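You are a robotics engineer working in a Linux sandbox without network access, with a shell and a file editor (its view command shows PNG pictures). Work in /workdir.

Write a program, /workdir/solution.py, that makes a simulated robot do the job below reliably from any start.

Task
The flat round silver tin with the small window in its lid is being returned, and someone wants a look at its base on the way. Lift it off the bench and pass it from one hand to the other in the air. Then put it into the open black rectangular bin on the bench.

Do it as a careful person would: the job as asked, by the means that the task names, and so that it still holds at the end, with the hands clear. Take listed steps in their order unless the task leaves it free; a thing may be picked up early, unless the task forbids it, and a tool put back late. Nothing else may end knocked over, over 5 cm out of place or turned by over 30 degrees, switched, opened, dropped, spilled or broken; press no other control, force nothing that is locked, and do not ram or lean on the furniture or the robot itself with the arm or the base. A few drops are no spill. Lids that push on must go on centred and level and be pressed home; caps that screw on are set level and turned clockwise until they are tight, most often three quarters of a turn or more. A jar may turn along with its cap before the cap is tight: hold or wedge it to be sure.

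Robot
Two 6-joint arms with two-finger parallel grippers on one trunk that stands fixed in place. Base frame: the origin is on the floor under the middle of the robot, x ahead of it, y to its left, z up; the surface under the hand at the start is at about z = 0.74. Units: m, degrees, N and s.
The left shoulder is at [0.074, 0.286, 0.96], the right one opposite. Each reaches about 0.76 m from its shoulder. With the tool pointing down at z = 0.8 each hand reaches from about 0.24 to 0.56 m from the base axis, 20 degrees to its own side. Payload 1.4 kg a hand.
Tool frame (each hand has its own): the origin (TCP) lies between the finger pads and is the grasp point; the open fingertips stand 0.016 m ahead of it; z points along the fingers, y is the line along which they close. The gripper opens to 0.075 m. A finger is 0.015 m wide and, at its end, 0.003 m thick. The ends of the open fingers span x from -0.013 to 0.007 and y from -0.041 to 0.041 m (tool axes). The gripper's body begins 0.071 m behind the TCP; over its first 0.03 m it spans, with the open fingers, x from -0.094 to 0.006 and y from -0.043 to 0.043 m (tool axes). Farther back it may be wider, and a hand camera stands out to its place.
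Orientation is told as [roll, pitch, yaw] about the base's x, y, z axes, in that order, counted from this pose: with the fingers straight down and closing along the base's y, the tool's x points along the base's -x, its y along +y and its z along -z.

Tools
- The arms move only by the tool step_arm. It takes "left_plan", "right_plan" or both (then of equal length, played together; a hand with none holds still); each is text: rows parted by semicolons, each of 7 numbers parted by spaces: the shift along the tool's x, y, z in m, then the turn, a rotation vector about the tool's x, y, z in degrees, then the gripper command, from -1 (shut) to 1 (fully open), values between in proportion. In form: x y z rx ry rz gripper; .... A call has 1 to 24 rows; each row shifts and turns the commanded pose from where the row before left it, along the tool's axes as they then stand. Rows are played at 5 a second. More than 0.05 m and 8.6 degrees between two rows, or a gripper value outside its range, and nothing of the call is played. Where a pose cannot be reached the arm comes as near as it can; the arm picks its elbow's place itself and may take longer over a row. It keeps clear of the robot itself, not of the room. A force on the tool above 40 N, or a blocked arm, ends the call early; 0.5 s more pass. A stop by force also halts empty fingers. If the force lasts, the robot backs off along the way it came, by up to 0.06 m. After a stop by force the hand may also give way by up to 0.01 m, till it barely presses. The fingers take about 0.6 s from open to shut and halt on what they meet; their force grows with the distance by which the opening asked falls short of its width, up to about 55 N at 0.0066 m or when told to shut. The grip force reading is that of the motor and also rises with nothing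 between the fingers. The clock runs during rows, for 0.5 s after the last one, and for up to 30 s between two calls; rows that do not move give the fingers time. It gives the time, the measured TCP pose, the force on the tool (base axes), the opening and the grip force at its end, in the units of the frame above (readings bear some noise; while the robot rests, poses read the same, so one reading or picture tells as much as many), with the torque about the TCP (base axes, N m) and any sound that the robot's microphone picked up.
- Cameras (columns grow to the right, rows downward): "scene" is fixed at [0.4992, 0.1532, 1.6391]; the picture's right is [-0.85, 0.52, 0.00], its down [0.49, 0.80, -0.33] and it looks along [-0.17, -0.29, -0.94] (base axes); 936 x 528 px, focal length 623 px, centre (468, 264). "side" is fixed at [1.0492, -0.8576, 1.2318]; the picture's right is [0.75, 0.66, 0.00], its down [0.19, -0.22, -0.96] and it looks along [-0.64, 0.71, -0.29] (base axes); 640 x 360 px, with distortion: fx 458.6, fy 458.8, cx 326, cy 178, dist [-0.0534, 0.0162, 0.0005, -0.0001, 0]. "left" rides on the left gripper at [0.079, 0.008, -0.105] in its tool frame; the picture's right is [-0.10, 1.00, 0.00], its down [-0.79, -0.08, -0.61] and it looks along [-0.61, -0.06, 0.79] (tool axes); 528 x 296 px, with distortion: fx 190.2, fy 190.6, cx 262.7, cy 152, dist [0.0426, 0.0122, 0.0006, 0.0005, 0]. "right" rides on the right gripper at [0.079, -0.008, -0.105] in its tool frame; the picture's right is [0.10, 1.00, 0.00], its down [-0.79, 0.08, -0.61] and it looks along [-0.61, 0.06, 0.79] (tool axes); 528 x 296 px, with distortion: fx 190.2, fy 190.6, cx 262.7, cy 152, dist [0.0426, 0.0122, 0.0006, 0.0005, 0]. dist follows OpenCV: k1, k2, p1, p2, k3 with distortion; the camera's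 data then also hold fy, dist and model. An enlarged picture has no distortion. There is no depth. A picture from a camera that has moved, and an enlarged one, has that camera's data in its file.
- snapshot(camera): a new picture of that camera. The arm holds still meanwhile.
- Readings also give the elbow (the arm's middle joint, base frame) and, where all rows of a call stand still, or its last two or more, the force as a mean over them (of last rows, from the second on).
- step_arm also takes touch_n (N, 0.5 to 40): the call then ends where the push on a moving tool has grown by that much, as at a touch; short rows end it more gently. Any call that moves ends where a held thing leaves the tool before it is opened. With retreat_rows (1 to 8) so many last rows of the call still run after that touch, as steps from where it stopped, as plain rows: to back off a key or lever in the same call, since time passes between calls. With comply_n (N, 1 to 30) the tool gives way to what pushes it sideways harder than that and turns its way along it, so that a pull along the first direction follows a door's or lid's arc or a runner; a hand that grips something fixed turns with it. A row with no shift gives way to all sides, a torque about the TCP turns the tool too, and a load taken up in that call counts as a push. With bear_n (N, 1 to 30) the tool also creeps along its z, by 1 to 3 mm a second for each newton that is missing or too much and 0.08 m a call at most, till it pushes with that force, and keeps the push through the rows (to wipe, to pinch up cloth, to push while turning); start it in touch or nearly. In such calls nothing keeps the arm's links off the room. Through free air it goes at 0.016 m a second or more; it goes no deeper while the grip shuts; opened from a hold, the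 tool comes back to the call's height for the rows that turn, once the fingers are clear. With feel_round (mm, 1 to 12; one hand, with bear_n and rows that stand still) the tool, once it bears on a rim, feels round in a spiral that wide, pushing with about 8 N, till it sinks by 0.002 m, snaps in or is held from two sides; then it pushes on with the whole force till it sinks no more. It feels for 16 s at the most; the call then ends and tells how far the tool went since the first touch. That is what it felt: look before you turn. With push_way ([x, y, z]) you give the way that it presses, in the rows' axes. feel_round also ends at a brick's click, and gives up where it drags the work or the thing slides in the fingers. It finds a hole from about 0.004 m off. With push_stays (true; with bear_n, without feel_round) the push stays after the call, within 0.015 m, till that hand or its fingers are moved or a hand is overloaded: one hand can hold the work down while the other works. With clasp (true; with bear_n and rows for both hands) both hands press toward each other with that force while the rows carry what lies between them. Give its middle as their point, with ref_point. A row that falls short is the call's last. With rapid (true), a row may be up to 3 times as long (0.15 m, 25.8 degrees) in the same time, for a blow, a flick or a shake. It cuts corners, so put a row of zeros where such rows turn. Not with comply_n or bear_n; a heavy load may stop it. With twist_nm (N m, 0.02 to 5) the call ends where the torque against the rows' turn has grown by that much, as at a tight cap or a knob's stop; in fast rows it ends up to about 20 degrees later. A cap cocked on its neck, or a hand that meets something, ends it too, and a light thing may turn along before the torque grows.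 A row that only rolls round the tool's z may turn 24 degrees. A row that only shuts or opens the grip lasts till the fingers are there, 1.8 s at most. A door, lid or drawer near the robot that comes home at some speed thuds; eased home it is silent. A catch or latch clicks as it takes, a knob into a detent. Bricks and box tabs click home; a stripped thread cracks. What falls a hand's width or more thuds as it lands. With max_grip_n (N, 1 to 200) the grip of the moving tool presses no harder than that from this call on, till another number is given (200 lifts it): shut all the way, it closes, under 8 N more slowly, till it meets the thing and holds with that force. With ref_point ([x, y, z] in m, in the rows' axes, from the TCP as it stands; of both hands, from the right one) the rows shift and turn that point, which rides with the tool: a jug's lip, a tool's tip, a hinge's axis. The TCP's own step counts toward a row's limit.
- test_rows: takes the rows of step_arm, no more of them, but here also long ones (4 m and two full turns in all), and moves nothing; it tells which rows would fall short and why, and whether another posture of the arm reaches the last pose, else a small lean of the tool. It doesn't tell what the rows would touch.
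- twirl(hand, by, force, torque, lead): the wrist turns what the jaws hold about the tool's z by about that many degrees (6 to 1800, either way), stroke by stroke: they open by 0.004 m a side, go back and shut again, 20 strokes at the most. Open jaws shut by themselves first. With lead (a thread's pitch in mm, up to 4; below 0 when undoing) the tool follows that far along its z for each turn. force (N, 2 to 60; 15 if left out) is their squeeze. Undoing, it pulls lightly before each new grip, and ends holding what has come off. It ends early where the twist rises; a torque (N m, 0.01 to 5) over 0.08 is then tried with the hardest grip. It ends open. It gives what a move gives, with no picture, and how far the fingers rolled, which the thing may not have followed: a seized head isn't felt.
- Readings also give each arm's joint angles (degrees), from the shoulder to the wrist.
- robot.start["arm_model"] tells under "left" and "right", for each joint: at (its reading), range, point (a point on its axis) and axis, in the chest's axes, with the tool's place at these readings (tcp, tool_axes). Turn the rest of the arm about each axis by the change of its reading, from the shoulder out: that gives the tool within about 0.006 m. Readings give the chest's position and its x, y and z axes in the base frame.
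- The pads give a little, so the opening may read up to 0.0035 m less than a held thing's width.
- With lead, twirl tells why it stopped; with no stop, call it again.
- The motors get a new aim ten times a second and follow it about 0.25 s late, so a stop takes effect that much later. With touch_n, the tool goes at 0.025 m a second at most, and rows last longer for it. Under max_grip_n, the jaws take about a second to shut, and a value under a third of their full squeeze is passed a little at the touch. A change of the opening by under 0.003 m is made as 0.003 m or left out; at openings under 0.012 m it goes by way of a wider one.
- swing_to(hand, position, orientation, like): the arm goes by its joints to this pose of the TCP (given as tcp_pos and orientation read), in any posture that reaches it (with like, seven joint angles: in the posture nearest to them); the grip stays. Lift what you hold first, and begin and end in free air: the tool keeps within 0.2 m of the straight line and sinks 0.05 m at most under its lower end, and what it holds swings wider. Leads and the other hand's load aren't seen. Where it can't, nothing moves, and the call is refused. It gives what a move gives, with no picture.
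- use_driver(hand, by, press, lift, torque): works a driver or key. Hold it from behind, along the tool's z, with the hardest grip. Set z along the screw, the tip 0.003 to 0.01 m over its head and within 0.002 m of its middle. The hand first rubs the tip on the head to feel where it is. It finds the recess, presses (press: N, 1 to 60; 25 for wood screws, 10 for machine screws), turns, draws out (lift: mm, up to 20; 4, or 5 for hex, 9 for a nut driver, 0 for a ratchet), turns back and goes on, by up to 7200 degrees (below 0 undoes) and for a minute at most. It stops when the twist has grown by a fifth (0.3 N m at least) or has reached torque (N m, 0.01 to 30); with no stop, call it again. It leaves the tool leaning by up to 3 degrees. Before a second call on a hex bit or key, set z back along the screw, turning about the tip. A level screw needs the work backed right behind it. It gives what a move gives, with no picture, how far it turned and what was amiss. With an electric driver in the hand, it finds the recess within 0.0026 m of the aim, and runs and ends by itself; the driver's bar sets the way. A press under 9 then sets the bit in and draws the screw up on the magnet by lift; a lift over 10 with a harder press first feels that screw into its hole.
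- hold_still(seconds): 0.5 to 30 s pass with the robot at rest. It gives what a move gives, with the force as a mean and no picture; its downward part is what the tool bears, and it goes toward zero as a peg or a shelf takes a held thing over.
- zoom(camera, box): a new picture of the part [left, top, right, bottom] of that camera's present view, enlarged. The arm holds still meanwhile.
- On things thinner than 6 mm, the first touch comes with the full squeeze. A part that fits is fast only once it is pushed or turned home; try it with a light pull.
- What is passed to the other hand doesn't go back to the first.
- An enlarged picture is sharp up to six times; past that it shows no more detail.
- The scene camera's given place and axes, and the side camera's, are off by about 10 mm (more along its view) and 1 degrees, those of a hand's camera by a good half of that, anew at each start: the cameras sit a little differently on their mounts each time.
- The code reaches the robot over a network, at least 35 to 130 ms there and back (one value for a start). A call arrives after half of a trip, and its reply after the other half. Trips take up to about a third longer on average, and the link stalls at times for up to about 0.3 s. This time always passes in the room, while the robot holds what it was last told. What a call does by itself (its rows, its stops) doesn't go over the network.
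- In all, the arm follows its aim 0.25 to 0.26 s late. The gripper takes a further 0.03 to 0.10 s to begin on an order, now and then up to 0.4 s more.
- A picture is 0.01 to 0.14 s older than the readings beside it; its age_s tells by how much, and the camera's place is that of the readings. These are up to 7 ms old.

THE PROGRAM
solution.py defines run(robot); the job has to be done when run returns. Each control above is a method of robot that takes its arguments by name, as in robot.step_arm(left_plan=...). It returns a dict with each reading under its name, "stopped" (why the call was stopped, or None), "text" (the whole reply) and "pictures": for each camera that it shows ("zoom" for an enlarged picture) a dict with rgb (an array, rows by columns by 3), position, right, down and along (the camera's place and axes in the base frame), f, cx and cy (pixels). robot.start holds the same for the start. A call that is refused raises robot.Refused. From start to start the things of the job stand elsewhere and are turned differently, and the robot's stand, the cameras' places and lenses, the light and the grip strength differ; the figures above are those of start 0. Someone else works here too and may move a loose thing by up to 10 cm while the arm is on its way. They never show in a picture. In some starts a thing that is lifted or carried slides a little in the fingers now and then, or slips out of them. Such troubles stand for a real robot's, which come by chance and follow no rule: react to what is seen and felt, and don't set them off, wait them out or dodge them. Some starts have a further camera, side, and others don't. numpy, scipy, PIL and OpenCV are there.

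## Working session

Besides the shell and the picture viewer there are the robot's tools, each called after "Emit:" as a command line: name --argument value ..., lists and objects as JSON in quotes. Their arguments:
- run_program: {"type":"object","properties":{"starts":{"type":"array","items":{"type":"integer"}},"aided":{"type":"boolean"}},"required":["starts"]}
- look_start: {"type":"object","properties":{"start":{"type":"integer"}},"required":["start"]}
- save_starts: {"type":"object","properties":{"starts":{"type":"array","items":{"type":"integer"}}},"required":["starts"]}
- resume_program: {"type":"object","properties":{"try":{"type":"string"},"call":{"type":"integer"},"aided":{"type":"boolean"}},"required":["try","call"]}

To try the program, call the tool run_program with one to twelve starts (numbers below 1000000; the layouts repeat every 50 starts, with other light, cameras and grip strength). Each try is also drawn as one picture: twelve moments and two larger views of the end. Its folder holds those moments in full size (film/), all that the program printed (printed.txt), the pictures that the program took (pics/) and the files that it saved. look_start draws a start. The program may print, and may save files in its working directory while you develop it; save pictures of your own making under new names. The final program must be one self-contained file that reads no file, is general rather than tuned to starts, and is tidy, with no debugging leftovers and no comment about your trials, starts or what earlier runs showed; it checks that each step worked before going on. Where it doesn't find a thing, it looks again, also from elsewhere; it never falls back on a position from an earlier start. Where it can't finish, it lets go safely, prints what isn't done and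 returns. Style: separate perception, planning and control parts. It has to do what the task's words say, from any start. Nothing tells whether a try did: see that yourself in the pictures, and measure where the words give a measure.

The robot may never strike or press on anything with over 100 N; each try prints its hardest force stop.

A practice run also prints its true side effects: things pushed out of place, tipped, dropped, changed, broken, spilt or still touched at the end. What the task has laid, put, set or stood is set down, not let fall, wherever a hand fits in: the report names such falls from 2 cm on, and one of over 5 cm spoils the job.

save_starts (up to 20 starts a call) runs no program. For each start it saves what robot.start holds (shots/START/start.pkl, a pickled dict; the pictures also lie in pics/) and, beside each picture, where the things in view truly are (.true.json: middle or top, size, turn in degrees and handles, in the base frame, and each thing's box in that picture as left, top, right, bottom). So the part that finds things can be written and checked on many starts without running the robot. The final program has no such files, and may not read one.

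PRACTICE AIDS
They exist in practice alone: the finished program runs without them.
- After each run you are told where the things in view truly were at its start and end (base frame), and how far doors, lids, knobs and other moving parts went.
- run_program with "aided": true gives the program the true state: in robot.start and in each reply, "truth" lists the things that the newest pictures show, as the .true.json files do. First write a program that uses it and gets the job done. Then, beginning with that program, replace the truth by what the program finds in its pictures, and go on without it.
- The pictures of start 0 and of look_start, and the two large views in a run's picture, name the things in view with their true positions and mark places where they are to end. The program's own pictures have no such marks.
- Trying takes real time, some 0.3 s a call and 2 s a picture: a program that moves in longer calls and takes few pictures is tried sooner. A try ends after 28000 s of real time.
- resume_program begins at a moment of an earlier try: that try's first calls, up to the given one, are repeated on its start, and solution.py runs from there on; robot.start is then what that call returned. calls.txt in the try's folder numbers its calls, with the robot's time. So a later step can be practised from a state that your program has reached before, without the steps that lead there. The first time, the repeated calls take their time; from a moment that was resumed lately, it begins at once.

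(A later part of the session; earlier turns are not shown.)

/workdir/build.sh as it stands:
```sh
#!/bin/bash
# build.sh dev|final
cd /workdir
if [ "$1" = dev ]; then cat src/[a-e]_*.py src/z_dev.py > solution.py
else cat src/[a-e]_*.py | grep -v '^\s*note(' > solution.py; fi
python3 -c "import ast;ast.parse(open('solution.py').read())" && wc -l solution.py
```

Emit:
run_program --starts '[348,426,443,407,406,410,420,436,445,400,442,422]' --aided true

```text
start 348: the program ran to its end; ended at 79 s after 58 calls; force stops 0; side effects: none; picture: runs/027_start348/film.png
truly, at the start (base frame, m): desiccant tin middle [0.605, -0.137, 0.752], turned 37.0 degrees; returns bin middle [0.526, 0.124, 0.775], turned 87.0 degrees; keystone jack middle [0.566, -0.47, 0.755], turned -98.0 degrees; keystone jack middle [0.567, -0.501, 0.755], turned -107.0 degrees; keystone jack middle [0.571, -0.537, 0.755], turned -114.0 degrees; white test lead middle [0.551, 0.324, 0.743]; lithium cell middle [0.568, -0.37, 0.749], turned -83.0 degrees; keystone jack middle [0.616, -0.505, 0.755], turned -97.0 degrees; keystone jack middle [0.618, -0.472, 0.755], turned -108.0 degrees; jacks bin middle [0.615, -0.51, 0.762], turned -90.0 degrees; keystone jack middle [0.62, -0.541, 0.755], turned -65.0 degrees; lithium cell middle [0.612, -0.37, 0.749], turned -88.0 degrees
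truly, at the end (base frame, m): desiccant tin middle [0.543, 0.121, 0.756], turned -163.0 degrees; returns bin middle [0.526, 0.124, 0.775], turned 87.0 degrees; white test lead middle [0.551, 0.324, 0.743]; lithium cell middle [0.568, -0.37, 0.749], turned -83.0 degrees; white lead second plug middle [0.532, 0.473, 0.746], turned 0.0 degrees; keystone jack middle [0.566, -0.47, 0.755], turned -98.0 degrees; white lead first plug middle [0.572, 0.448, 0.746], turned 0.0 degrees; lithium cell middle [0.612, -0.37, 0.749], turned -88.0 degrees; keystone jack middle [0.567, -0.501, 0.755], turned -107.0 degrees; green test lead middle [0.621, 0.324, 0.743]; green lead second plug middle [0.602, 0.473, 0.746], turned 0.0 degrees; keystone jack middle [0.571, -0.537, 0.755], turned -114.0 degrees; keystone jack middle [0.618, -0.472, 0.755], turned -108.0 degrees; lithium cell middle [0.656, -0.37, 0.749], turned -93.0 degrees; keystone jack middle [0.616, -0.505, 0.755], turned -97.0 degrees; jacks bin middle [0.615, -0.51, 0.762], turned -90.0 degrees
truly, parts that move: insert press power switch turns from -24 (shut) to 24 (open) degrees: -24 at the start, -24 to -24 on the way, -24 at the end; insert press handle slides from 0 (shut) to 62 (open) mm: -0 at the start, -0 to -0 on the way, -0 at the end; cell tester test button slides from 0 (shut) to 3 (open) mm: -0 at the start, -0 to -0 on the way, -0 at the end
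Done: the tin was passed from hand to hand and lies in the bin.

start 426: the program ran to its end; ended at 132 s after 106 calls; force stops 0; side effects: none; picture: runs/027_start426/film.png
truly, at the start (base frame, m): desiccant tin middle [0.548, -0.1, 0.752], turned 10.0 degrees; returns bin middle [0.542, 0.115, 0.775], turned -89.0 degrees; lithium cell middle [0.618, -0.27, 0.749], turned -83.0 degrees
truly, at the end (base frame, m): desiccant tin middle [0.586, 0.096, 0.756], turned 171.0 degrees; returns bin middle [0.542, 0.115, 0.775], turned -89.0 degrees; keystone jack middle [0.616, -0.37, 0.755], turned -98.0 degrees; white test lead middle [0.601, 0.424, 0.743]; keystone jack middle [0.617, -0.401, 0.755], turned -107.0 degrees; lithium cell middle [0.618, -0.27, 0.749], turned -83.0 degrees; keystone jack middle [0.621, -0.438, 0.755], turned -114.0 degrees; keystone jack middle [0.668, -0.372, 0.755], turned -108.0 degrees; lithium cell middle [0.662, -0.27, 0.749], turned -88.0 degrees; keystone jack middle [0.666, -0.405, 0.755], turned -97.0 degrees; jacks bin middle [0.665, -0.41, 0.762], turned -90.0 degrees; white lead second plug middle [0.582, 0.573, 0.746], turned 0.0 degrees; keystone jack middle [0.67, -0.441, 0.755], turned -65.0 degrees; green test lead middle [0.671, 0.424, 0.743]; white lead first plug middle [0.622, 0.548, 0.746], turned 0.0 degrees; lithium cell middle [0.706, -0.27, 0.749], turned -93.0 degrees
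truly, parts that move: insert press power switch turns from -24 (shut) to 24 (open) degrees: -24 at the start, -24 to -24 on the way, -24 at the end; cell tester test button slides from 0 (shut) to 3 (open) mm: -0 at the start, -0 to -0 on the way, -0 at the end; insert press handle slides from 0 (shut) to 62 (open) mm: -0 at the start, -0 to -0 on the way, -0 at the end
Setback: the tin slipped out of the right hand.
Setback: the tin slipped out of the right hand.
Setback: the tin has moved.
Done: the tin was passed from hand to hand and lies in the bin.

start 443: the program ran to its end; ended at 106 s after 80 calls; force stops 0; side effects: none; picture: runs/027_start443/film.png
truly, at the start (base frame, m): desiccant tin middle [0.668, -0.18, 0.752], turned 150.0 degrees; returns bin middle [0.503, 0.05, 0.775], turned -106.0 degrees; lithium cell middle [0.618, -0.32, 0.749], turned -83.0 degrees
truly, at the end (base frame, m): desiccant tin middle [0.529, 0.045, 0.756], turned -51.0 degrees; returns bin middle [0.503, 0.05, 0.775], turned -106.0 degrees; white test lead middle [0.601, 0.374, 0.743]; lithium cell middle [0.618, -0.32, 0.749], turned -83.0 degrees; keystone jack middle [0.616, -0.42, 0.755], turned -98.0 degrees; keystone jack middle [0.617, -0.451, 0.755], turned -107.0 degrees; keystone jack middle [0.621, -0.488, 0.755], turned -114.0 degrees; lithium cell middle [0.662, -0.32, 0.749], turned -88.0 degrees; keystone jack middle [0.668, -0.422, 0.755], turned -108.0 degrees; green test lead middle [0.671, 0.374, 0.743]; keystone jack middle [0.666, -0.455, 0.755], turned -97.0 degrees; jacks bin middle [0.665, -0.46, 0.762], turned -90.0 degrees; keystone jack middle [0.67, -0.491, 0.755], turned -65.0 degrees; lithium cell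 middle [0.706, -0.32, 0.749], turned -93.0 degrees
truly, parts that move: cell tester test button slides from 0 (shut) to 3 (open) mm: -0 at the start, -0 to -0 on the way, -0 at the end; insert press power switch turns from -24 (shut) to 24 (open) degrees: -24 at the start, -24 to -24 on the way, -24 at the end; insert press handle slides from 0 (shut) to 62 (open) mm: -0 at the start, -0 to -0 on the way, -0 at the end
Setback: the tin slipped out of the right hand.
Done: the tin was passed from hand to hand and lies in the bin.

start 407: the program ran to its end; ended at 80 s after 58 calls; force stops 0; side effects: none; picture: runs/027_start407/film.png
truly, at the start (base frame, m): desiccant tin middle [0.551, -0.213, 0.752], turned 6.0 degrees; returns bin middle [0.479, 0.161, 0.775], turned -96.0 degrees; keystone jack middle [0.567, -0.451, 0.755], turned -107.0 degrees; keystone jack middle [0.571, -0.487, 0.755], turned -114.0 degrees; keystone jack middle [0.566, -0.42, 0.755], turned -98.0 degrees; lithium cell middle [0.568, -0.32, 0.749], turned -83.0 degrees; keystone jack middle [0.616, -0.455, 0.755], turned -97.0 degrees; jacks bin middle [0.615, -0.46, 0.762], turned -90.0 degrees; keystone jack middle [0.62, -0.491, 0.755], turned -65.0 degrees; keystone jack middle [0.618, -0.422, 0.755], turned -108.0 degrees
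truly, at the end (base frame, m): desiccant tin middle [0.508, 0.142, 0.756], turned 176.0 degrees; returns bin middle [0.479, 0.161, 0.775], turned -96.0 degrees; white test lead middle [0.551, 0.374, 0.743]; lithium cell middle [0.568, -0.32, 0.749], turned -83.0 degrees; keystone jack middle [0.566, -0.42, 0.755], turned -98.0 degrees; keystone jack middle [0.567, -0.451, 0.755], turned -107.0 degrees; white lead second plug middle [0.532, 0.523, 0.746], turned 0.0 degrees; lithium cell middle [0.612, -0.32, 0.749], turned -88.0 degrees; keystone jack middle [0.571, -0.487, 0.755], turned -114.0 degrees; white lead first plug middle [0.572, 0.498, 0.746], turned 0.0 degrees; green test lead middle [0.621, 0.374, 0.743]; keystone jack middle [0.618, -0.422, 0.755], turned -108.0 degrees; keystone jack middle [0.616, -0.455, 0.755], turned -97.0 degrees; jacks bin middle [0.615, -0.46, 0.762], turned -90.0 degrees; lithium cell middle [0.656, -0.32, 0.749], turned -93.0 degrees; keystone jack middle [0.62, -0.491, 0.755], turned -65.0 degrees
truly, parts that move: cell tester test button slides from 0 (shut) to 3 (open) mm: -0 at the start, -0 to -0 on the way, -0 at the end; insert press power switch turns from -24 (shut) to 24 (open) degrees: -24 at the start, -24 to -24 on the way, -24 at the end; insert press handle slides from 0 (shut) to 62 (open) mm: -0 at the start, -0 to -0 on the way, -0 at the end
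Done: the tin was passed from hand to hand and lies in the bin.

start 406: the program ran to its end; ended at 83 s after 63 calls; force stops 0; side effects: none; picture: runs/027_start406/film.png
truly, at the start (base frame, m): desiccant tin middle [0.445, -0.19, 0.752], turned -87.0 degrees; returns bin middle [0.471, 0.028, 0.775], turned 109.0 degrees; lithium cell middle [0.568, -0.37, 0.749], turned -83.0 degrees; lithium cell middle [0.612, -0.37, 0.749], turned -88.0 degrees; keystone jack middle [0.566, -0.47, 0.755], turned -98.0 degrees; lithium cell middle [0.656, -0.37, 0.749], turned -93.0 degrees; keystone jack middle [0.567, -0.501, 0.755], turned -107.0 degrees
truly, at the end (base frame, m): desiccant tin middle [0.443, 0.018, 0.756], turned -47.0 degrees; returns bin middle [0.471, 0.028, 0.775], turned 109.0 degrees; white test lead middle [0.551, 0.324, 0.743]; lithium cell middle [0.568, -0.37, 0.749], turned -83.0 degrees; white lead second plug middle [0.532, 0.473, 0.746], turned 0.0 degrees; keystone jack middle [0.566, -0.47, 0.755], turned -98.0 degrees; white lead first plug middle [0.572, 0.448, 0.746], turned 0.0 degrees; lithium cell middle [0.612, -0.37, 0.749], turned -88.0 degrees; keystone jack middle [0.567, -0.501, 0.755], turned -107.0 degrees; green test lead middle [0.621, 0.324, 0.743]; green lead second plug middle [0.602, 0.473, 0.746], turned 0.0 degrees; keystone jack middle [0.571, -0.537, 0.755], turned -114.0 degrees; keystone jack middle [0.618, -0.472, 0.755], turned -108.0 degrees; lithium cell middle [0.656, -0.37, 0.749], turned -93.0 degrees; keystone jack middle [0.616, -0.505, 0.755], turned -97.0 degrees; jacks bin middle [0.615, -0.51, 0.762], turned -90.0 degrees
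truly, parts that move: insert press power switch turns from -24 (shut) to 24 (open) degrees: -24 at the start, -24 to -24 on the way, -24 at the end; insert press handle slides from 0 (shut) to 62 (open) mm: -0 at the start, -0 to -0 on the way, -0 at the end
Done: the tin was passed from hand to hand and lies in the bin.

start 410: the program ran to its end; ended at 82 s after 58 calls; force stops 0; side effects: none; picture: runs/027_start410/film.png
truly, at the start (base frame, m): desiccant tin middle [0.714, -0.109, 0.752], turned -99.0 degrees; returns bin middle [0.489, 0.084, 0.775], turned -61.0 degrees; keystone jack middle [0.617, -0.451, 0.755], turned -107.0 degrees; keystone jack middle [0.616, -0.42, 0.755], turned -98.0 degrees; keystone jack middle [0.621, -0.488, 0.755], turned -114.0 degrees
truly, at the end (base frame, m): desiccant tin middle [0.453, 0.047, 0.756], turned -40.0 degrees; returns bin middle [0.489, 0.084, 0.775], turned -61.0 degrees; white test lead middle [0.601, 0.374, 0.743]; lithium cell middle [0.618, -0.32, 0.749], turned -83.0 degrees; keystone jack middle [0.616, -0.42, 0.755], turned -98.0 degrees; white lead second plug middle [0.582, 0.523, 0.746], turned 0.0 degrees; keystone jack middle [0.621, -0.488, 0.755], turned -114.0 degrees; lithium cell middle [0.662, -0.32, 0.749], turned -88.0 degrees; white lead first plug middle [0.622, 0.498, 0.746], turned 0.0 degrees; green test lead middle [0.671, 0.374, 0.743]; keystone jack middle [0.668, -0.422, 0.755], turned -108.0 degrees; keystone jack middle [0.666, -0.455, 0.755], turned -97.0 degrees; jacks bin middle [0.665, -0.46, 0.762], turned -90.0 degrees; keystone jack middle [0.67, -0.491, 0.755], turned -65.0 degrees; green lead second plug middle [0.652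, 0.523, 0.746], turned 0.0 degrees; lithium cell middle [0.706, -0.32, 0.749], turned -93.0 degrees
truly, parts that move: insert press power switch turns from -24 (shut) to 24 (open) degrees: -24 at the start, -24 to -24 on the way, -24 at the end; cell tester test button slides from 0 (shut) to 3 (open) mm: -0 at the start, -0 to -0 on the way, -0 at the end; insert press handle slides from 0 (shut) to 62 (open) mm: -0 at the start, -0 to -0 on the way, -0 at the end
Done: the tin was passed from hand to hand and lies in the bin.

start 420: the program ran to its end; ended at 82 s after 59 calls; force stops 0; side effects: none; picture: runs/027_start420/film.png
truly, at the start (base frame, m): desiccant tin middle [0.555, -0.129, 0.752], turned 161.0 degrees; returns bin middle [0.543, 0.132, 0.775], turned 142.0 degrees; keystone jack middle [0.621, -0.438, 0.755], turned -114.0 degrees; keystone jack middle [0.617, -0.401, 0.755], turned -107.0 degrees; keystone jack middle [0.616, -0.37, 0.755], turned -98.0 degrees
truly, at the end (base frame, m): desiccant tin middle [0.526, 0.102, 0.756], turned -128.0 degrees; returns bin middle [0.543, 0.132, 0.775], turned 142.0 degrees; keystone jack middle [0.616, -0.37, 0.755], turned -98.0 degrees; keystone jack middle [0.617, -0.401, 0.755], turned -107.0 degrees; white test lead middle [0.601, 0.424, 0.743]; lithium cell middle [0.618, -0.27, 0.749], turned -83.0 degrees; keystone jack middle [0.621, -0.438, 0.755], turned -114.0 degrees; keystone jack middle [0.668, -0.372, 0.755], turned -108.0 degrees; lithium cell middle [0.662, -0.27, 0.749], turned -88.0 degrees; keystone jack middle [0.666, -0.405, 0.755], turned -97.0 degrees; jacks bin middle [0.665, -0.41, 0.762], turned -90.0 degrees; keystone jack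 middle [0.67, -0.441, 0.755], turned -65.0 degrees; white lead second plug middle [0.582, 0.573, 0.746], turned 0.0 degrees; green test lead middle [0.671, 0.424, 0.743]; white lead first plug middle [0.622, 0.548, 0.746], turned 0.0 degrees; lithium cell middle [0.706, -0.27, 0.749], turned -93.0 degrees
truly, parts that move: insert press power switch turns from -24 (shut) to 24 (open) degrees: -24 at the start, -24 to -24 on the way, -24 at the end; cell tester test button slides from 0 (shut) to 3 (open) mm: -0 at the start, -0 to -0 on the way, -0 at the end; insert press handle slides from 0 (shut) to 62 (open) mm: -0 at the start, -0 to -0 on the way, -0 at the end
Done: the tin was passed from hand to hand and lies in the bin.

start 436: the program ran to its end; ended at 98 s after 72 calls; force stops 0; side effects: none; picture: runs/027_start436/film.png
truly, at the start (base frame, m): desiccant tin middle [0.59, -0.141, 0.752], turned -161.0 degrees; returns bin middle [0.64, 0.039, 0.775], turned 4.0 degrees; keystone jack middle [0.616, -0.47, 0.755], turned -98.0 degrees; keystone jack middle [0.617, -0.501, 0.755], turned -107.0 degrees
truly, at the end (base frame, m): desiccant tin middle [0.63, 0.013, 0.756], turned -59.0 degrees; returns bin middle [0.64, 0.039, 0.775], turned 4.0 degrees; white test lead middle [0.601, 0.324, 0.743]; white lead second plug middle [0.582, 0.473, 0.746], turned 0.0 degrees; lithium cell middle [0.618, -0.37, 0.749], turned -83.0 degrees; keystone jack middle [0.616, -0.47, 0.755], turned -98.0 degrees; white lead first plug middle [0.622, 0.448, 0.746], turned 0.0 degrees; keystone jack middle [0.617, -0.501, 0.755], turned -107.0 degrees; lithium cell middle [0.662, -0.37, 0.749], turned -88.0 degrees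; green test lead middle [0.671, 0.324, 0.743]; green lead second plug middle [0.652, 0.473, 0.746], turned 0.0 degrees; keystone jack middle [0.621, -0.538, 0.755], turned -114.0 degrees; keystone jack middle [0.668, -0.472, 0.755], turned -108.0 degrees; keystone jack middle [0.666, -0.505, 0.755], turned -97.0 degrees; jacks bin middle [0.665, -0.51, 0.762], turned -90.0 degrees; lithium cell middle [0.706, -0.37, 0.749], turned -93.0 degrees
truly, parts that move: insert press power switch turns from -24 (shut) to 24 (open) degrees: -24 at the start, -24 to -24 on the way, -24 at the end; insert press handle slides from 0 (shut) to 62 (open) mm: -0 at the start, -0 to -0 on the way, -0 at the end; cable tester test button slides from 0 (shut) to 3 (open) mm: -0 at the start, -0 to -0 on the way, -0 at the end; label printer print button slides from 0 (shut) to 3 (open) mm: -0 at the start, -0 to -0 on the way, -0 at the end
Setback: the tin has moved.
Done: the tin was passed from hand to hand and lies in the bin.

start 445: the program ran to its end; ended at 94 s after 74 calls; force stops 0; side effects: none; picture: runs/027_start445/film.png
truly, at the start (base frame, m): desiccant tin middle [0.502, -0.069, 0.752], turned 168.0 degrees; returns bin middle [0.635, 0.11, 0.775], turned 84.0 degrees; lithium cell middle [0.618, -0.32, 0.749], turned -83.0 degrees
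truly, at the end (base frame, m): desiccant tin middle [0.656, 0.117, 0.756], turned -41.0 degrees; returns bin middle [0.635, 0.11, 0.775], turned 84.0 degrees; white test lead middle [0.601, 0.374, 0.743]; lithium cell middle [0.618, -0.32, 0.749], turned -83.0 degrees; keystone jack middle [0.616, -0.42, 0.755], turned -98.0 degrees; keystone jack middle [0.617, -0.451, 0.755], turned -107.0 degrees; white lead second plug middle [0.582, 0.523, 0.746], turned 0.0 degrees; keystone jack middle [0.621, -0.488, 0.755], turned -114.0 degrees; lithium cell middle [0.662, -0.32, 0.749], turned -88.0 degrees; white lead first plug middle [0.622, 0.498, 0.746], turned 0.0 degrees; keystone jack middle [0.668, -0.422, 0.755], turned -108.0 degrees; green test lead middle [0.671, 0.374, 0.743]; keystone jack middle [0.666, -0.455, 0.755], turned -97.0 degrees; jacks bin middle [0.665, -0.46, 0.762], turned -90.0 degrees; keystone jack middle [0.67, -0.491, 0.755], turned -65.0 degrees; lithium cell middle [0.706, -0.32, 0.749], turned -93.0 degrees
truly, parts that move: insert press power switch turns from -24 (shut) to 24 (open) degrees: -24 at the start, -24 to -24 on the way, -24 at the end; insert press handle slides from 0 (shut) to 62 (open) mm: -0 at the start, -0 to -0 on the way, -0 at the end; label printer print button slides from 0 (shut) to 3 (open) mm: -0 at the start, -0 to -0 on the way, -0 at the end
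Setback: the tin has moved.
Done: the tin was passed from hand to hand and lies in the bin.

start 400: the program ran to its end; ended at 78 s after 59 calls; force stops 0; side effects: none; picture: runs/027_start400/film.png
truly, at the start (base frame, m): desiccant tin middle [0.361, -0.252, 0.752], turned -98.0 degrees; returns bin middle [0.542, 0.061, 0.775], turned -11.0 degrees; lithium cell middle [0.518, -0.37, 0.749], turned -83.0 degrees; lithium cell middle [0.562, -0.37, 0.749], turned -88.0 degrees; keystone jack middle [0.516, -0.47, 0.755], turned -98.0 degrees; lithium cell middle [0.606, -0.37, 0.749], turned -93.0 degrees; keystone jack middle [0.517, -0.501, 0.755], turned -107.0 degrees; keystone jack middle [0.568, -0.472, 0.755], turned -108.0 degrees; keystone jack middle [0.521, -0.537, 0.755], turned -114.0 degrees; lithium cell middle [0.65, -0.37, 0.749], turned -98.0 degrees; keystone jack middle [0.566, -0.505, 0.755], turned -97.0 degrees; jacks bin middle [0.565, -0.51, 0.762], turned -90.0 degrees
truly, at the end (base frame, m): desiccant tin middle [0.526, 0.011, 0.756], turned -37.0 degrees; returns bin middle [0.542, 0.061, 0.775], turned -11.0 degrees; white test lead middle [0.501, 0.324, 0.743]; lithium cell middle [0.518, -0.37, 0.749], turned -83.0 degrees; keystone jack middle [0.516, -0.47, 0.755], turned -98.0 degrees; lithium cell middle [0.562, -0.37, 0.749], turned -88.0 degrees; keystone jack middle [0.517, -0.501, 0.755], turned -107.0 degrees; green test lead middle [0.571, 0.324, 0.743]; keystone jack middle [0.568, -0.472, 0.755], turned -108.0 degrees; keystone jack middle [0.521, -0.537, 0.755], turned -114.0 degrees; lithium cell middle [0.606, -0.37, 0.749], turned -93.0 degrees; keystone jack middle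 [0.566, -0.505, 0.755], turned -97.0 degrees; green lead first plug middle [0.592, 0.448, 0.746], turned 0.0 degrees; jacks bin middle [0.565, -0.51, 0.762], turned -90.0 degrees; keystone jack middle [0.57, -0.541, 0.755], turned -65.0 degrees; lithium cell middle [0.65, -0.37, 0.749], turned -98.0 degrees
truly, parts that move: insert press power switch turns from -24 (shut) to 24 (open) degrees: -24 at the start, -24 to -24 on the way, -24 at the end; insert press handle slides from 0 (shut) to 62 (open) mm: -0 at the start, -0 to -0 on the way, -0 at the end; cable tester test button slides from 0 (shut) to 3 (open) mm: -0 at the start, -0 to -0 on the way, -0 at the end; cable tester power switch turns from -24 (shut) to 24 (open) degrees: -24 at the start, -24 to -24 on the way, -24 at the end
Done: the tin was passed from hand to hand and lies in the bin.

start 442: the program ran to its end; ended at 95 s after 71 calls; force stops 0; side effects: none; picture: runs/027_start442/film.png
truly, at the start (base frame, m): desiccant tin middle [0.585, -0.172, 0.752], turned -29.0 degrees; returns bin middle [0.517, 0.057, 0.775], turned 135.0 degrees; keystone jack middle [0.571, -0.437, 0.755], turned -114.0 degrees; keystone jack middle [0.567, -0.401, 0.755], turned -107.0 degrees; keystone jack middle [0.566, -0.37, 0.755], turned -98.0 degrees
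truly, at the end (base frame, m): desiccant tin middle [0.573, 0.072, 0.756], turned 133.0 degrees; returns bin middle [0.517, 0.057, 0.775], turned 135.0 degrees; keystone jack middle [0.566, -0.37, 0.755], turned -98.0 degrees; keystone jack middle [0.567, -0.401, 0.755], turned -107.0 degrees; lithium cell middle [0.568, -0.27, 0.749], turned -83.0 degrees; white test lead middle [0.551, 0.424, 0.743]; keystone jack middle [0.571, -0.437, 0.755], turned -114.0 degrees; keystone jack middle [0.618, -0.372, 0.755], turned -108.0 degrees; lithium cell middle [0.612, -0.27, 0.749], turned -88.0 degrees; keystone jack middle [0.616, -0.405, 0.755], turned -97.0 degrees; jacks bin middle [0.615, -0.41, 0.762], turned -90.0 degrees; keystone jack middle [0.62, -0.441, 0.755], turned -65.0 degrees; green test lead middle [0.621, 0.424, 0.743]; white lead second plug middle [0.532, 0.573, 0.746], turned 0.0 degrees; lithium cell middle [0.656, -0.27, 0.749], turned -93.0 degrees; white lead first plug middle [0.572, 0.548, 0.746], turned 0.0 degrees
truly, parts that move: cell tester test button slides from 0 (shut) to 3 (open) mm: -0 at the start, -0 to -0 on the way, -0 at the end; insert press power switch turns from -24 (shut) to 24 (open) degrees: -24 at the start, -24 to -24 on the way, -24 at the end; insert press handle slides from 0 (shut) to 62 (open) mm: -0 at the start, -0 to -0 on the way, -0 at the end
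Setback: the tin slipped out of the right hand.
Done: the tin was passed from hand to hand and lies in the bin.

start 422: the program ran to its end; ended at 116 s after 91 calls; force stops 0; side effects: none; picture: runs/027_start422/film.png
truly, at the start (base frame, m): desiccant tin middle [0.527, -0.092, 0.752], turned 141.0 degrees; returns bin middle [0.522, 0.104, 0.775], turned -156.0 degrees; lithium cell middle [0.518, -0.32, 0.749], turned -83.0 degrees; white test lead middle [0.501, 0.374, 0.743]; lithium cell middle [0.562, -0.32, 0.749], turned -88.0 degrees; keystone jack middle [0.516, -0.42, 0.755], turned -98.0 degrees; lithium cell middle [0.606, -0.32, 0.749], turned -93.0 degrees; green test lead middle [0.571, 0.374, 0.743]; insert press power switch middle [0.684, 0.022, 0.795], turned to -24.0 degrees (shut -24.0, open 24.0); insert press handle middle [0.753, 0.09, 0.957], slid to -0.0 (shut 0.0, open 0.062)
truly, at the end (base frame, m): desiccant tin middle [0.535, 0.075, 0.756], turned -119.0 degrees; returns bin middle [0.522, 0.104, 0.775], turned -156.0 degrees; white test lead middle [0.501, 0.374, 0.743]; lithium cell middle [0.518, -0.32, 0.749], turned -83.0 degrees; keystone jack middle [0.516, -0.42, 0.755], turned -98.0 degrees; keystone jack middle [0.517, -0.451, 0.755], turned -107.0 degrees; lithium cell middle [0.562, -0.32, 0.749], turned -88.0 degrees; keystone jack middle [0.521, -0.487, 0.755], turned -114.0 degrees; white lead second plug middle [0.482, 0.523, 0.746], turned 0.0 degrees; keystone jack middle [0.568, -0.422, 0.755], turned -108.0 degrees; green test lead middle [0.571, 0.374, 0.743]; white lead first plug middle [0.522, 0.498, 0.746], turned 0.0 degrees; keystone jack middle [0.566, -0.455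, 0.755], turned -97.0 degrees; jacks bin middle [0.565, -0.46, 0.762], turned -90.0 degrees; lithium cell middle [0.606, -0.32, 0.749], turned -93.0 degrees; keystone jack middle [0.57, -0.491, 0.755], turned -65.0 degrees
truly, parts that move: insert press power switch turns from -24 (shut) to 24 (open) degrees: -24 at the start, -24 to -24 on the way, -24 at the end; insert press handle slides from 0 (shut) to 62 (open) mm: -0 at the start, -0 to -0 on the way, -0 at the end; cell tester test button slides from 0 (shut) to 3 (open) mm: -0 at the start, -0 to -0 on the way, -0 at the end; cable tester test button slides from 0 (shut) to 3 (open) mm: -0 at the start, -0 to -0 on the way, -0 at the end
Setback: the tin slipped out of the right hand.
Setback: the tin slipped out of the right hand.
Done: the tin was passed from hand to hand and lies in the bin.
```

```bash
cd /workdir && for s in 426 422 443 442; do echo "=== $s"; grep -v "## held\|## survey" runs/027_start$s/dev.txt | grep -B9 -A3 "SETBACK why=the tin slipped" | sed 's/{.camera.: //; s/ bin \[.*//; s/  */ /g; s/ q \[[^]]*\]//' | cut -c1-230; done
```

```text
=== 426
## line up hand=([ 518.8 -119.2 784.2] z[ 31.4 12. -46.4] yaw -158) skew [ 1.8 -2.2 -1.3] tin=[ 552.2 -104.2 747.8]
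 8 t 10.8 hold r rows 1 {'seconds': 0.5} at [ 519.5 -118.8 784.6] F [-4.0, -1.0, 1.6] w 75.0/75.0 
 9 snapshot 'right'} tin [0.548, -0.1, 0.752] yaw 10.0 tilt 0
## line up hand=([ 519.3 -119.2 785. ] z[ 31.5 11.9 -46.4] yaw -158) skew [ 1.8 -2.2 -1.3] tin=[ 551.4 -104.7 747.6]
 10 t 12.5 step r rows 5 at [ 550.1 -105.7 757.3] F [-7.1, -2.9, 1.6] w 75.0/75.0 
 11 t 13.7 step r rows 1 {'max_grip_n': 35} at [ 550.2 -105.8 757.5] F [-3.4, -0.7, 1.2] w 75.0/64.7 
 12 t 14.7 hold r rows 1 {'seconds': 0.5} at [ 550.2 -105.8 757.5] F [-3.0, -0.6, 1.5] w 75.0/64.5 
 13 t 15.9 step r rows 3 at [ 542.7 -109. 780.7] F [0.3, -0.3, -2.7] w 75.0/65.5 
 14 t 16.8 step r rows 4 at [ 544.3 -108.6 789.9] F [-3.9, -1.9, 1.4] w 75.0/35.3 {'stopped': 'stopped in row 1 (right hand): the held thing left the tool; the commanded pose is now the measured one', 'stopped in row 1 (right hand
## SETBACK why=the tin slipped out of the right hand
 15 t 18.1 step r rows 4 at [ 543.4 -108. 884.1] F [-0.6, -0.8, -3.6] w 75.0/0.0 
 16 t 20.5 step r rows 9 at [ 334. -328.2 984.3] F [2.7, 0.1, 2.3] w 75.0/74.8 
 17 snapshot 'scene'} tin [0.529, -0.113, 0.752] yaw 5.0 tilt 0
--
 26 t 30.4 step r rows 1 at [ 497.4 -130.7 783. ] F [-1.5, -1.1, -0.7] w 75.0/74.8 
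 27 snapshot 'right'} tin [0.529, -0.113, 0.752] yaw 5.0 tilt 0
## line up hand=([ 497.1 -130.8 783. ] z[ 30.3 12.6 -47. ] yaw -159) skew [ 1.7 -2.2 -1.2] tin=[ 531.2 -115.1 747.2]
 28 t 32.1 step r rows 5 at [ 528.5 -115.7 759.4] F [-5.0, -3.1, 2.1] w 75.0/74.8 
 29 t 33.6 step r rows 1 {'max_grip_n': 35} at [ 528.5 -115.5 759.6] F [-3.4, -1.4, 0.5] w 75.0/65.0 
 30 t 34.7 hold r rows 1 {'seconds': 0.5} at [ 528.5 -115.5 759.6] F [-4.1, -1.3, 0.6] w 75.0/65.0 
 31 t 35.8 step r rows 3 at [ 522. -118.2 783. ] F [-0.9, -1.3, -3.0] w 75.0/66.1 
 32 t 36.7 step r rows 4 at [ 523.4 -117.8 790.7] F [-8.1, -3.7, 2.0] w 75.0/41.3 {'stopped': 'stopped in row 1 (right hand): the held thing left the tool; the commanded pose is now the measured one', 'stopped in row 1 (right hand
 33 t 38.7 hold r rows 1 {'seconds': 1.5} at [ 523.9 -118.3 790.8] F [-2.6, -0.9, 0.7] w 75.0/0.0 
## SETBACK why=the tin slipped out of the right hand
 34 t 40.1 step r rows 4 at [ 521.3 -119.9 882.2] F [-1.2, -0.9, -3.6] w 75.0/0.0 
 35 t 42.2 step r rows 8 at [ 335.5 -329.5 986.5] F [5.0, 0.3, 2.1] w 75.0/74.6 
 36 snapshot 'scene'} tin [0.524, -0.118, 0.752] yaw 0.0 tilt 0
=== 422
 12 t 13.9 step r rows 1 at [ 502.2 -118.9 796. ] F [1.3, -0.1, 1.3] w 75.1/75.1 
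 13 snapshot 'right'} tin [0.527, -0.092, 0.752] yaw 141.0 tilt 0
## line up hand=([ 502.2 -119.2 796.3] z[ 20.2 28.2 -45.6] yaw -125) skew [ 0.1 3.4 -0.1] tin=[524.9 -88.8 761.3]
 14 t 15.6 step r rows 5 at [518.2 -94.1 771.5] F [-4.3, -1.7, 1.5] w 75.1/75.1 
 15 t 16.3 step r rows 1 at [524.4 -91.8 772.5] F [-4.8, -1.9, 1.0] w 75.1/75.1 
 16 t 17.5 step r rows 1 {'max_grip_n': 35} at [526. -91.6 772.7] F [-3.8, -1.3, 1.3] w 75.1/64.7 
 17 t 18.6 hold r rows 1 {'seconds': 0.5} at [526. -91.6 772.7] F [-3.2, -1.2, 2.3] w 75.1/64.7 
 18 t 20.2 step r rows 3 at [521.9 -93.1 800. ] F [-0.5, -1.2, -1.9] w 75.1/42.9 {'stopped': 'stopped in row 3 (right hand): the held thing left the tool; the commanded pose is now the measured one', 'stopped in row 3 (right hand)
 19 t 22.2 hold r rows 1 {'seconds': 1.5} at [521.6 -94. 799.4] F [-1.2, -0.3, -0.4] w 75.1/0.0 
## SETBACK why=the tin slipped out of the right hand
 20 t 23.6 step r rows 4 at [519.6 -94.8 889.1] F [1.2, 0.3, -2.5] w 75.1/0.0 
 21 t 26.0 step r rows 9 at [ 333.8 -328.1 983.9] F [5.7, -0.6, 1.6] w 75.1/74.8 
 22 snapshot 'scene'} tin [0.52, -0.099, 0.752] yaw 135.0 tilt 0
--
 28 t 33.5 step r rows 1 at [ 491.1 -117.6 799.8] F [-1.5, -0.7, 1.8] w 75.1/74.8 
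 29 snapshot 'right'} tin [0.52, -0.099, 0.752] yaw 135.0 tilt 0
## line up hand=([ 491.1 -117.6 800.1] z[ 25.1 24.6 -45.3] yaw -135) skew [ 0.4 3.7 -0.4] tin=[517.5 -94.7 762.1]
 30 t 35.2 step r rows 5 at [511.7 -98.6 770.3] F [-4.8, -2.3, 1.9] w 75.1/74.8 
 31 t 36.4 step r rows 1 {'max_grip_n': 35} at [513.7 -98.2 771.8] F [-1.7, -0.9, 1.6] w 75.1/65.0 
 32 t 37.5 hold r rows 1 {'seconds': 0.5} at [513.7 -98.2 771.8] F [-1.4, -1.4, 2.3] w 75.1/65.0 
 33 t 38.7 step r rows 3 at [507.1 -99.6 796.4] F [1.0, -0.7, -4.2] w 75.1/65.0 
 34 t 40.3 step r rows 4 at [ 460.6 -147.5 883.6] F [-0.5, 1.6, -0.9] w 75.1/41.8 {'stopped': 'stopped in row 4 (right hand): the held thing left the tool; the commanded pose is now the measured one', 'stopped in row 4 (right hand
 35 t 42.4 hold r rows 1 {'seconds': 1.5} at [ 460.4 -147.2 883.2] F [-0.2, 0.0, 0.4] w 75.1/0.0 
## SETBACK why=the tin slipped out of the right hand
 36 t 44.4 step r rows 7 at [ 330.1 -328.4 976.2] F [-4.1, 0.3, -3.1] w 75.1/74.5 
 37 snapshot 'scene'} tin [0.487, -0.125, 0.752] yaw 132.0 tilt 0
 38 t 47.8 step r rows 7 at [ 421.3 -145. 880.5] F [-1.7, -1.2, 2.1] w 75.1/74.5 
=== 443
 13 t 15.5 step r rows 1 at [ 636.5 -178.3 815.4] F [-7.8, -2.5, 0.2] w 74.9/74.9 
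 14 t 16.3 step r rows 1 at [ 633.9 -179.3 807.8] F [4.2, 1.1, 1.5] w 74.9/74.9 
 15 snapshot 'right'} tin [0.668, -0.18, 0.752] yaw 150.0 tilt 0
## line up hand=([ 632.7 -179.1 807.4] z[ 32.6 7.1 -46.6] yaw -169) skew [-1.4 5.6 1.2] tin=[ 666.7 -171.5 767.9]
 16 t 18.1 step r rows 5 at [ 661.9 -172.5 774.7] F [-8.6, -2.6, 1.1] w 74.9/74.9 
 17 t 19.6 step r rows 1 {'max_grip_n': 35} at [ 661.9 -173.4 775.1] F [-6.4, -1.6, 1.8] w 74.9/64.8 
 18 t 20.7 hold r rows 1 {'seconds': 0.5} at [ 662. -173.4 775.1] F [-5.8, -2.7, 1.5] w 74.9/64.8 
 19 t 21.9 step r rows 3 at [ 652.6 -175.7 787.1] F [1.0, -0.5, -3.5] w 74.9/64.8 
 20 t 24.1 step r rows 5 at [ 608.5 -184.5 874.3] F [-9.0, -1.3, -1.5] w 74.9/20.5 {'stopped': 'stopped in row 4 (right hand): the held thing left the tool; the commanded pose is now the measured one', 'stopped in row 4 (right han
## SETBACK why=the tin slipped out of the right hand
 21 t 24.9 step r rows 1 at [ 607.2 -185.1 887.1] F [-3.9, -1.1, -3.3] w 74.9/0.0 
 22 t 27.3 step r rows 9 at [ 330.8 -329.1 983.8] F [0.0, 1.1, -0.8] w 74.9/74.9 
 23 snapshot 'scene'} tin [0.645, -0.186, 0.752] yaw 153.0 tilt 0
=== 442
 8 t 11.1 hold r rows 1 {'seconds': 0.5} at [ 549.6 -181.4 792.2] F [-4.6, -2.2, 0.3] w 75.0/75.0 
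 9 snapshot 'right'} tin [0.585, -0.172, 0.752] yaw -29.0 tilt 0
## line up hand=([ 549.5 -181.8 792.5] z[ 31.4 7.3 -47.4] yaw -167) skew [ 0.3 1. -0.2] tin=[ 585.5 -170.7 754.6]
 10 t 12.8 step r rows 5 at [ 586. -170. 766.7] F [-5.4, -2.6, 1.6] w 75.0/75.0 
 11 t 13.6 step r rows 1 at [ 584.1 -170.7 764.3] F [1.9, -0.1, 1.1] w 75.0/75.0 
 12 t 14.9 step r rows 1 {'max_grip_n': 35} at [ 584.1 -170.9 764.2] F [0.8, -0.7, 1.2] w 75.0/65.0 
 13 t 16.0 hold r rows 1 {'seconds': 0.5} at [ 584.1 -170.9 764.2] F [1.0, -0.2, 0.6] w 75.0/65.0 
 14 t 17.2 step r rows 3 at [ 574.3 -173. 784. ] F [2.7, 0.1, -4.8] w 75.0/65.0 
 15 t 18.9 step r rows 5 at [ 531.7 -184.1 857.4] F [-4.3, -1.8, 0.3] w 75.0/35.3 {'stopped': 'stopped in row 4 (right hand): the held thing left the tool; the commanded pose is now the measured one', 'stopped in row 4 (right hand
## SETBACK why=the tin slipped out of the right hand
 16 t 20.0 step r rows 2 at [ 532.2 -185.2 889.7] F [6.5, 1.5, -1.2] w 75.0/0.0 
 17 t 21.9 step r rows 7 at [ 333.5 -329.7 986.4] F [3.9, 1.0, 2.0] w 75.0/74.8 
 18 snapshot 'scene'} tin [0.557, -0.163, 0.752] yaw -11.0 tilt 0
```

```bash
cd /workdir && for s in 348 426 443 407 406 410 420 436 445 400 442 422; do echo "$s $(grep '## placing' runs/027_start$s/dev.txt | tail -1 | sed 's/ held=.*//; s/  */ /g') $(grep '## down' runs/027_start$s/dev.txt | sed 's/  */ /g') $(grep -B1 '## down' runs/027_start$s/dev.txt | head -1 | grep -o 'F \[[^]]*\]')"; done; echo; cat fault_left.py; echo ------; cat fault_giveup.py
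```

```text
348 ## placing tool=([559. 124. 783.] z[ 29.8 16.7 -46. ] yaw -88) ## down gap=[ 1.2 -1.3 -1.3] overreach=[-1.2 1.3 -2.7] F [2.4, -3.3, 1.3]
426 ## placing tool=([568.9 82.7 796.9] z[ 30.8 14.7 -46. ] yaw -92) ## down gap=[ 2.3 -0.5 1.9] overreach=[-2.3 0.5 -5.9] F [-2.9, 0.5, 2.3]
443 ## placing tool=([529.4 35.3 796.7] z[ 32.2 11.4 -46. ] yaw -98) ## down gap=[ 1.5 -0.2 0.7] overreach=[-1.5 0.2 -4.7] F [-3.0, 0.9, 1.0]
407 ## placing tool=([505.9 136.8 803.4] z[ 32.3 11.2 -46. ] yaw -98) ## down gap=[ 0. -0.6 -0.4] overreach=[-0. 0.6 -3.6] F [-3.3, 1.0, 2.8]
406 ## placing tool=([431.9 -4.4 791.2] z[ -6.9 -27.8 -49.6] yaw 166) ## down gap=[1.2 2.4 1.1] overreach=[-1.2 -2.4 -5.1] F [-8.1, 5.3, 2.3]
410 ## placing tool=([454.9 51.5 795.2] z[ -3.4 -28.4 -49.6] yaw 173) ## down gap=[1.5 1.6 0.3] overreach=[-1.5 -1.6 -4.3] F [0.6, 1.5, 3.2]
420 ## placing tool=([524.3 89.3 794.8] z[ 5.3 -28.2 -49.6] yaw -169) ## down gap=[ 2.1 -0.2 0.5] overreach=[-2.1 0.2 -4.5] F [-1.8, 1.5, 3.9]
436 ## placing tool=([623.8 23.9 799. ] z[ 24.4 -28.2 -43.5] yaw -161) ## down gap=[ 4.4 -1.7 0.3] overreach=[-4.4 1.7 -4.3] F [1.2, 0.6, -0.5]
445 ## placing tool=([642.4 110.9 796.2] z[ 29.4 17.4 -46. ] yaw -87) ## down gap=[-1. -0.1 -1.3] overreach=[ 1. 0.1 -2.7] F [-3.6, 0.3, 1.3]
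400 ## placing tool=([523.9 23.7 793. ] z[ 17.9 -32.7 -43.5] yaw -173) ## down gap=[ 0.8 -0.2 0. ] overreach=[-0.8 0.2 -4. ] F [-5.1, 1.9, 2.0]
442 ## placing tool=([558.8 77.8 795.7] z[ 33.4 6.9 -46. ] yaw -106) ## down gap=[ 7.8 -2.8 3.3] overreach=[-12.1 5.8 -14.6] F [-7.6, 4.4, 4.2]
422 ## placing tool=([522.3 77.9 801.8] z[ 33. -17.3 -43.5] yaw -140) ## down gap=[ 0.2 -1. -0.3] overreach=[-0.2 1. -3.7] F [-3.4, 2.3, 2.2]


_choose=Job.choose_hand
def choose_hand(self, tin_at):
    left=self.hands[1]
    pick = None if self.taker else plan_pick(left.arm, tin_at, self.bin, [], rough=True)
    return (left, pick) if pick else _choose(self, tin_at)
Job.choose_hand=choose_hand
_pass=Job.pass_over
def pass_over(self):
    _pass(self)
    a=(self.bin.at[0]*7000)%6.28
    self.bin=self.bin.nudged(np.array([0.07*np.cos(a),0.07*np.sin(a),0,0,0,15]))
Job.pass_over=pass_over
------

_pass=Job.pass_over
def pass_over(self):
    if int(self.bin.at[0]*1e4)%2: raise Impasse("test before the pass")
    _pass(self)
    raise Impasse("test after the pass")
Job.pass_over=pass_over
```

```bash
cd /workdir && ./build.sh dev && cat fault_left.py >> solution.py
```

```text
1474 solution.py
```

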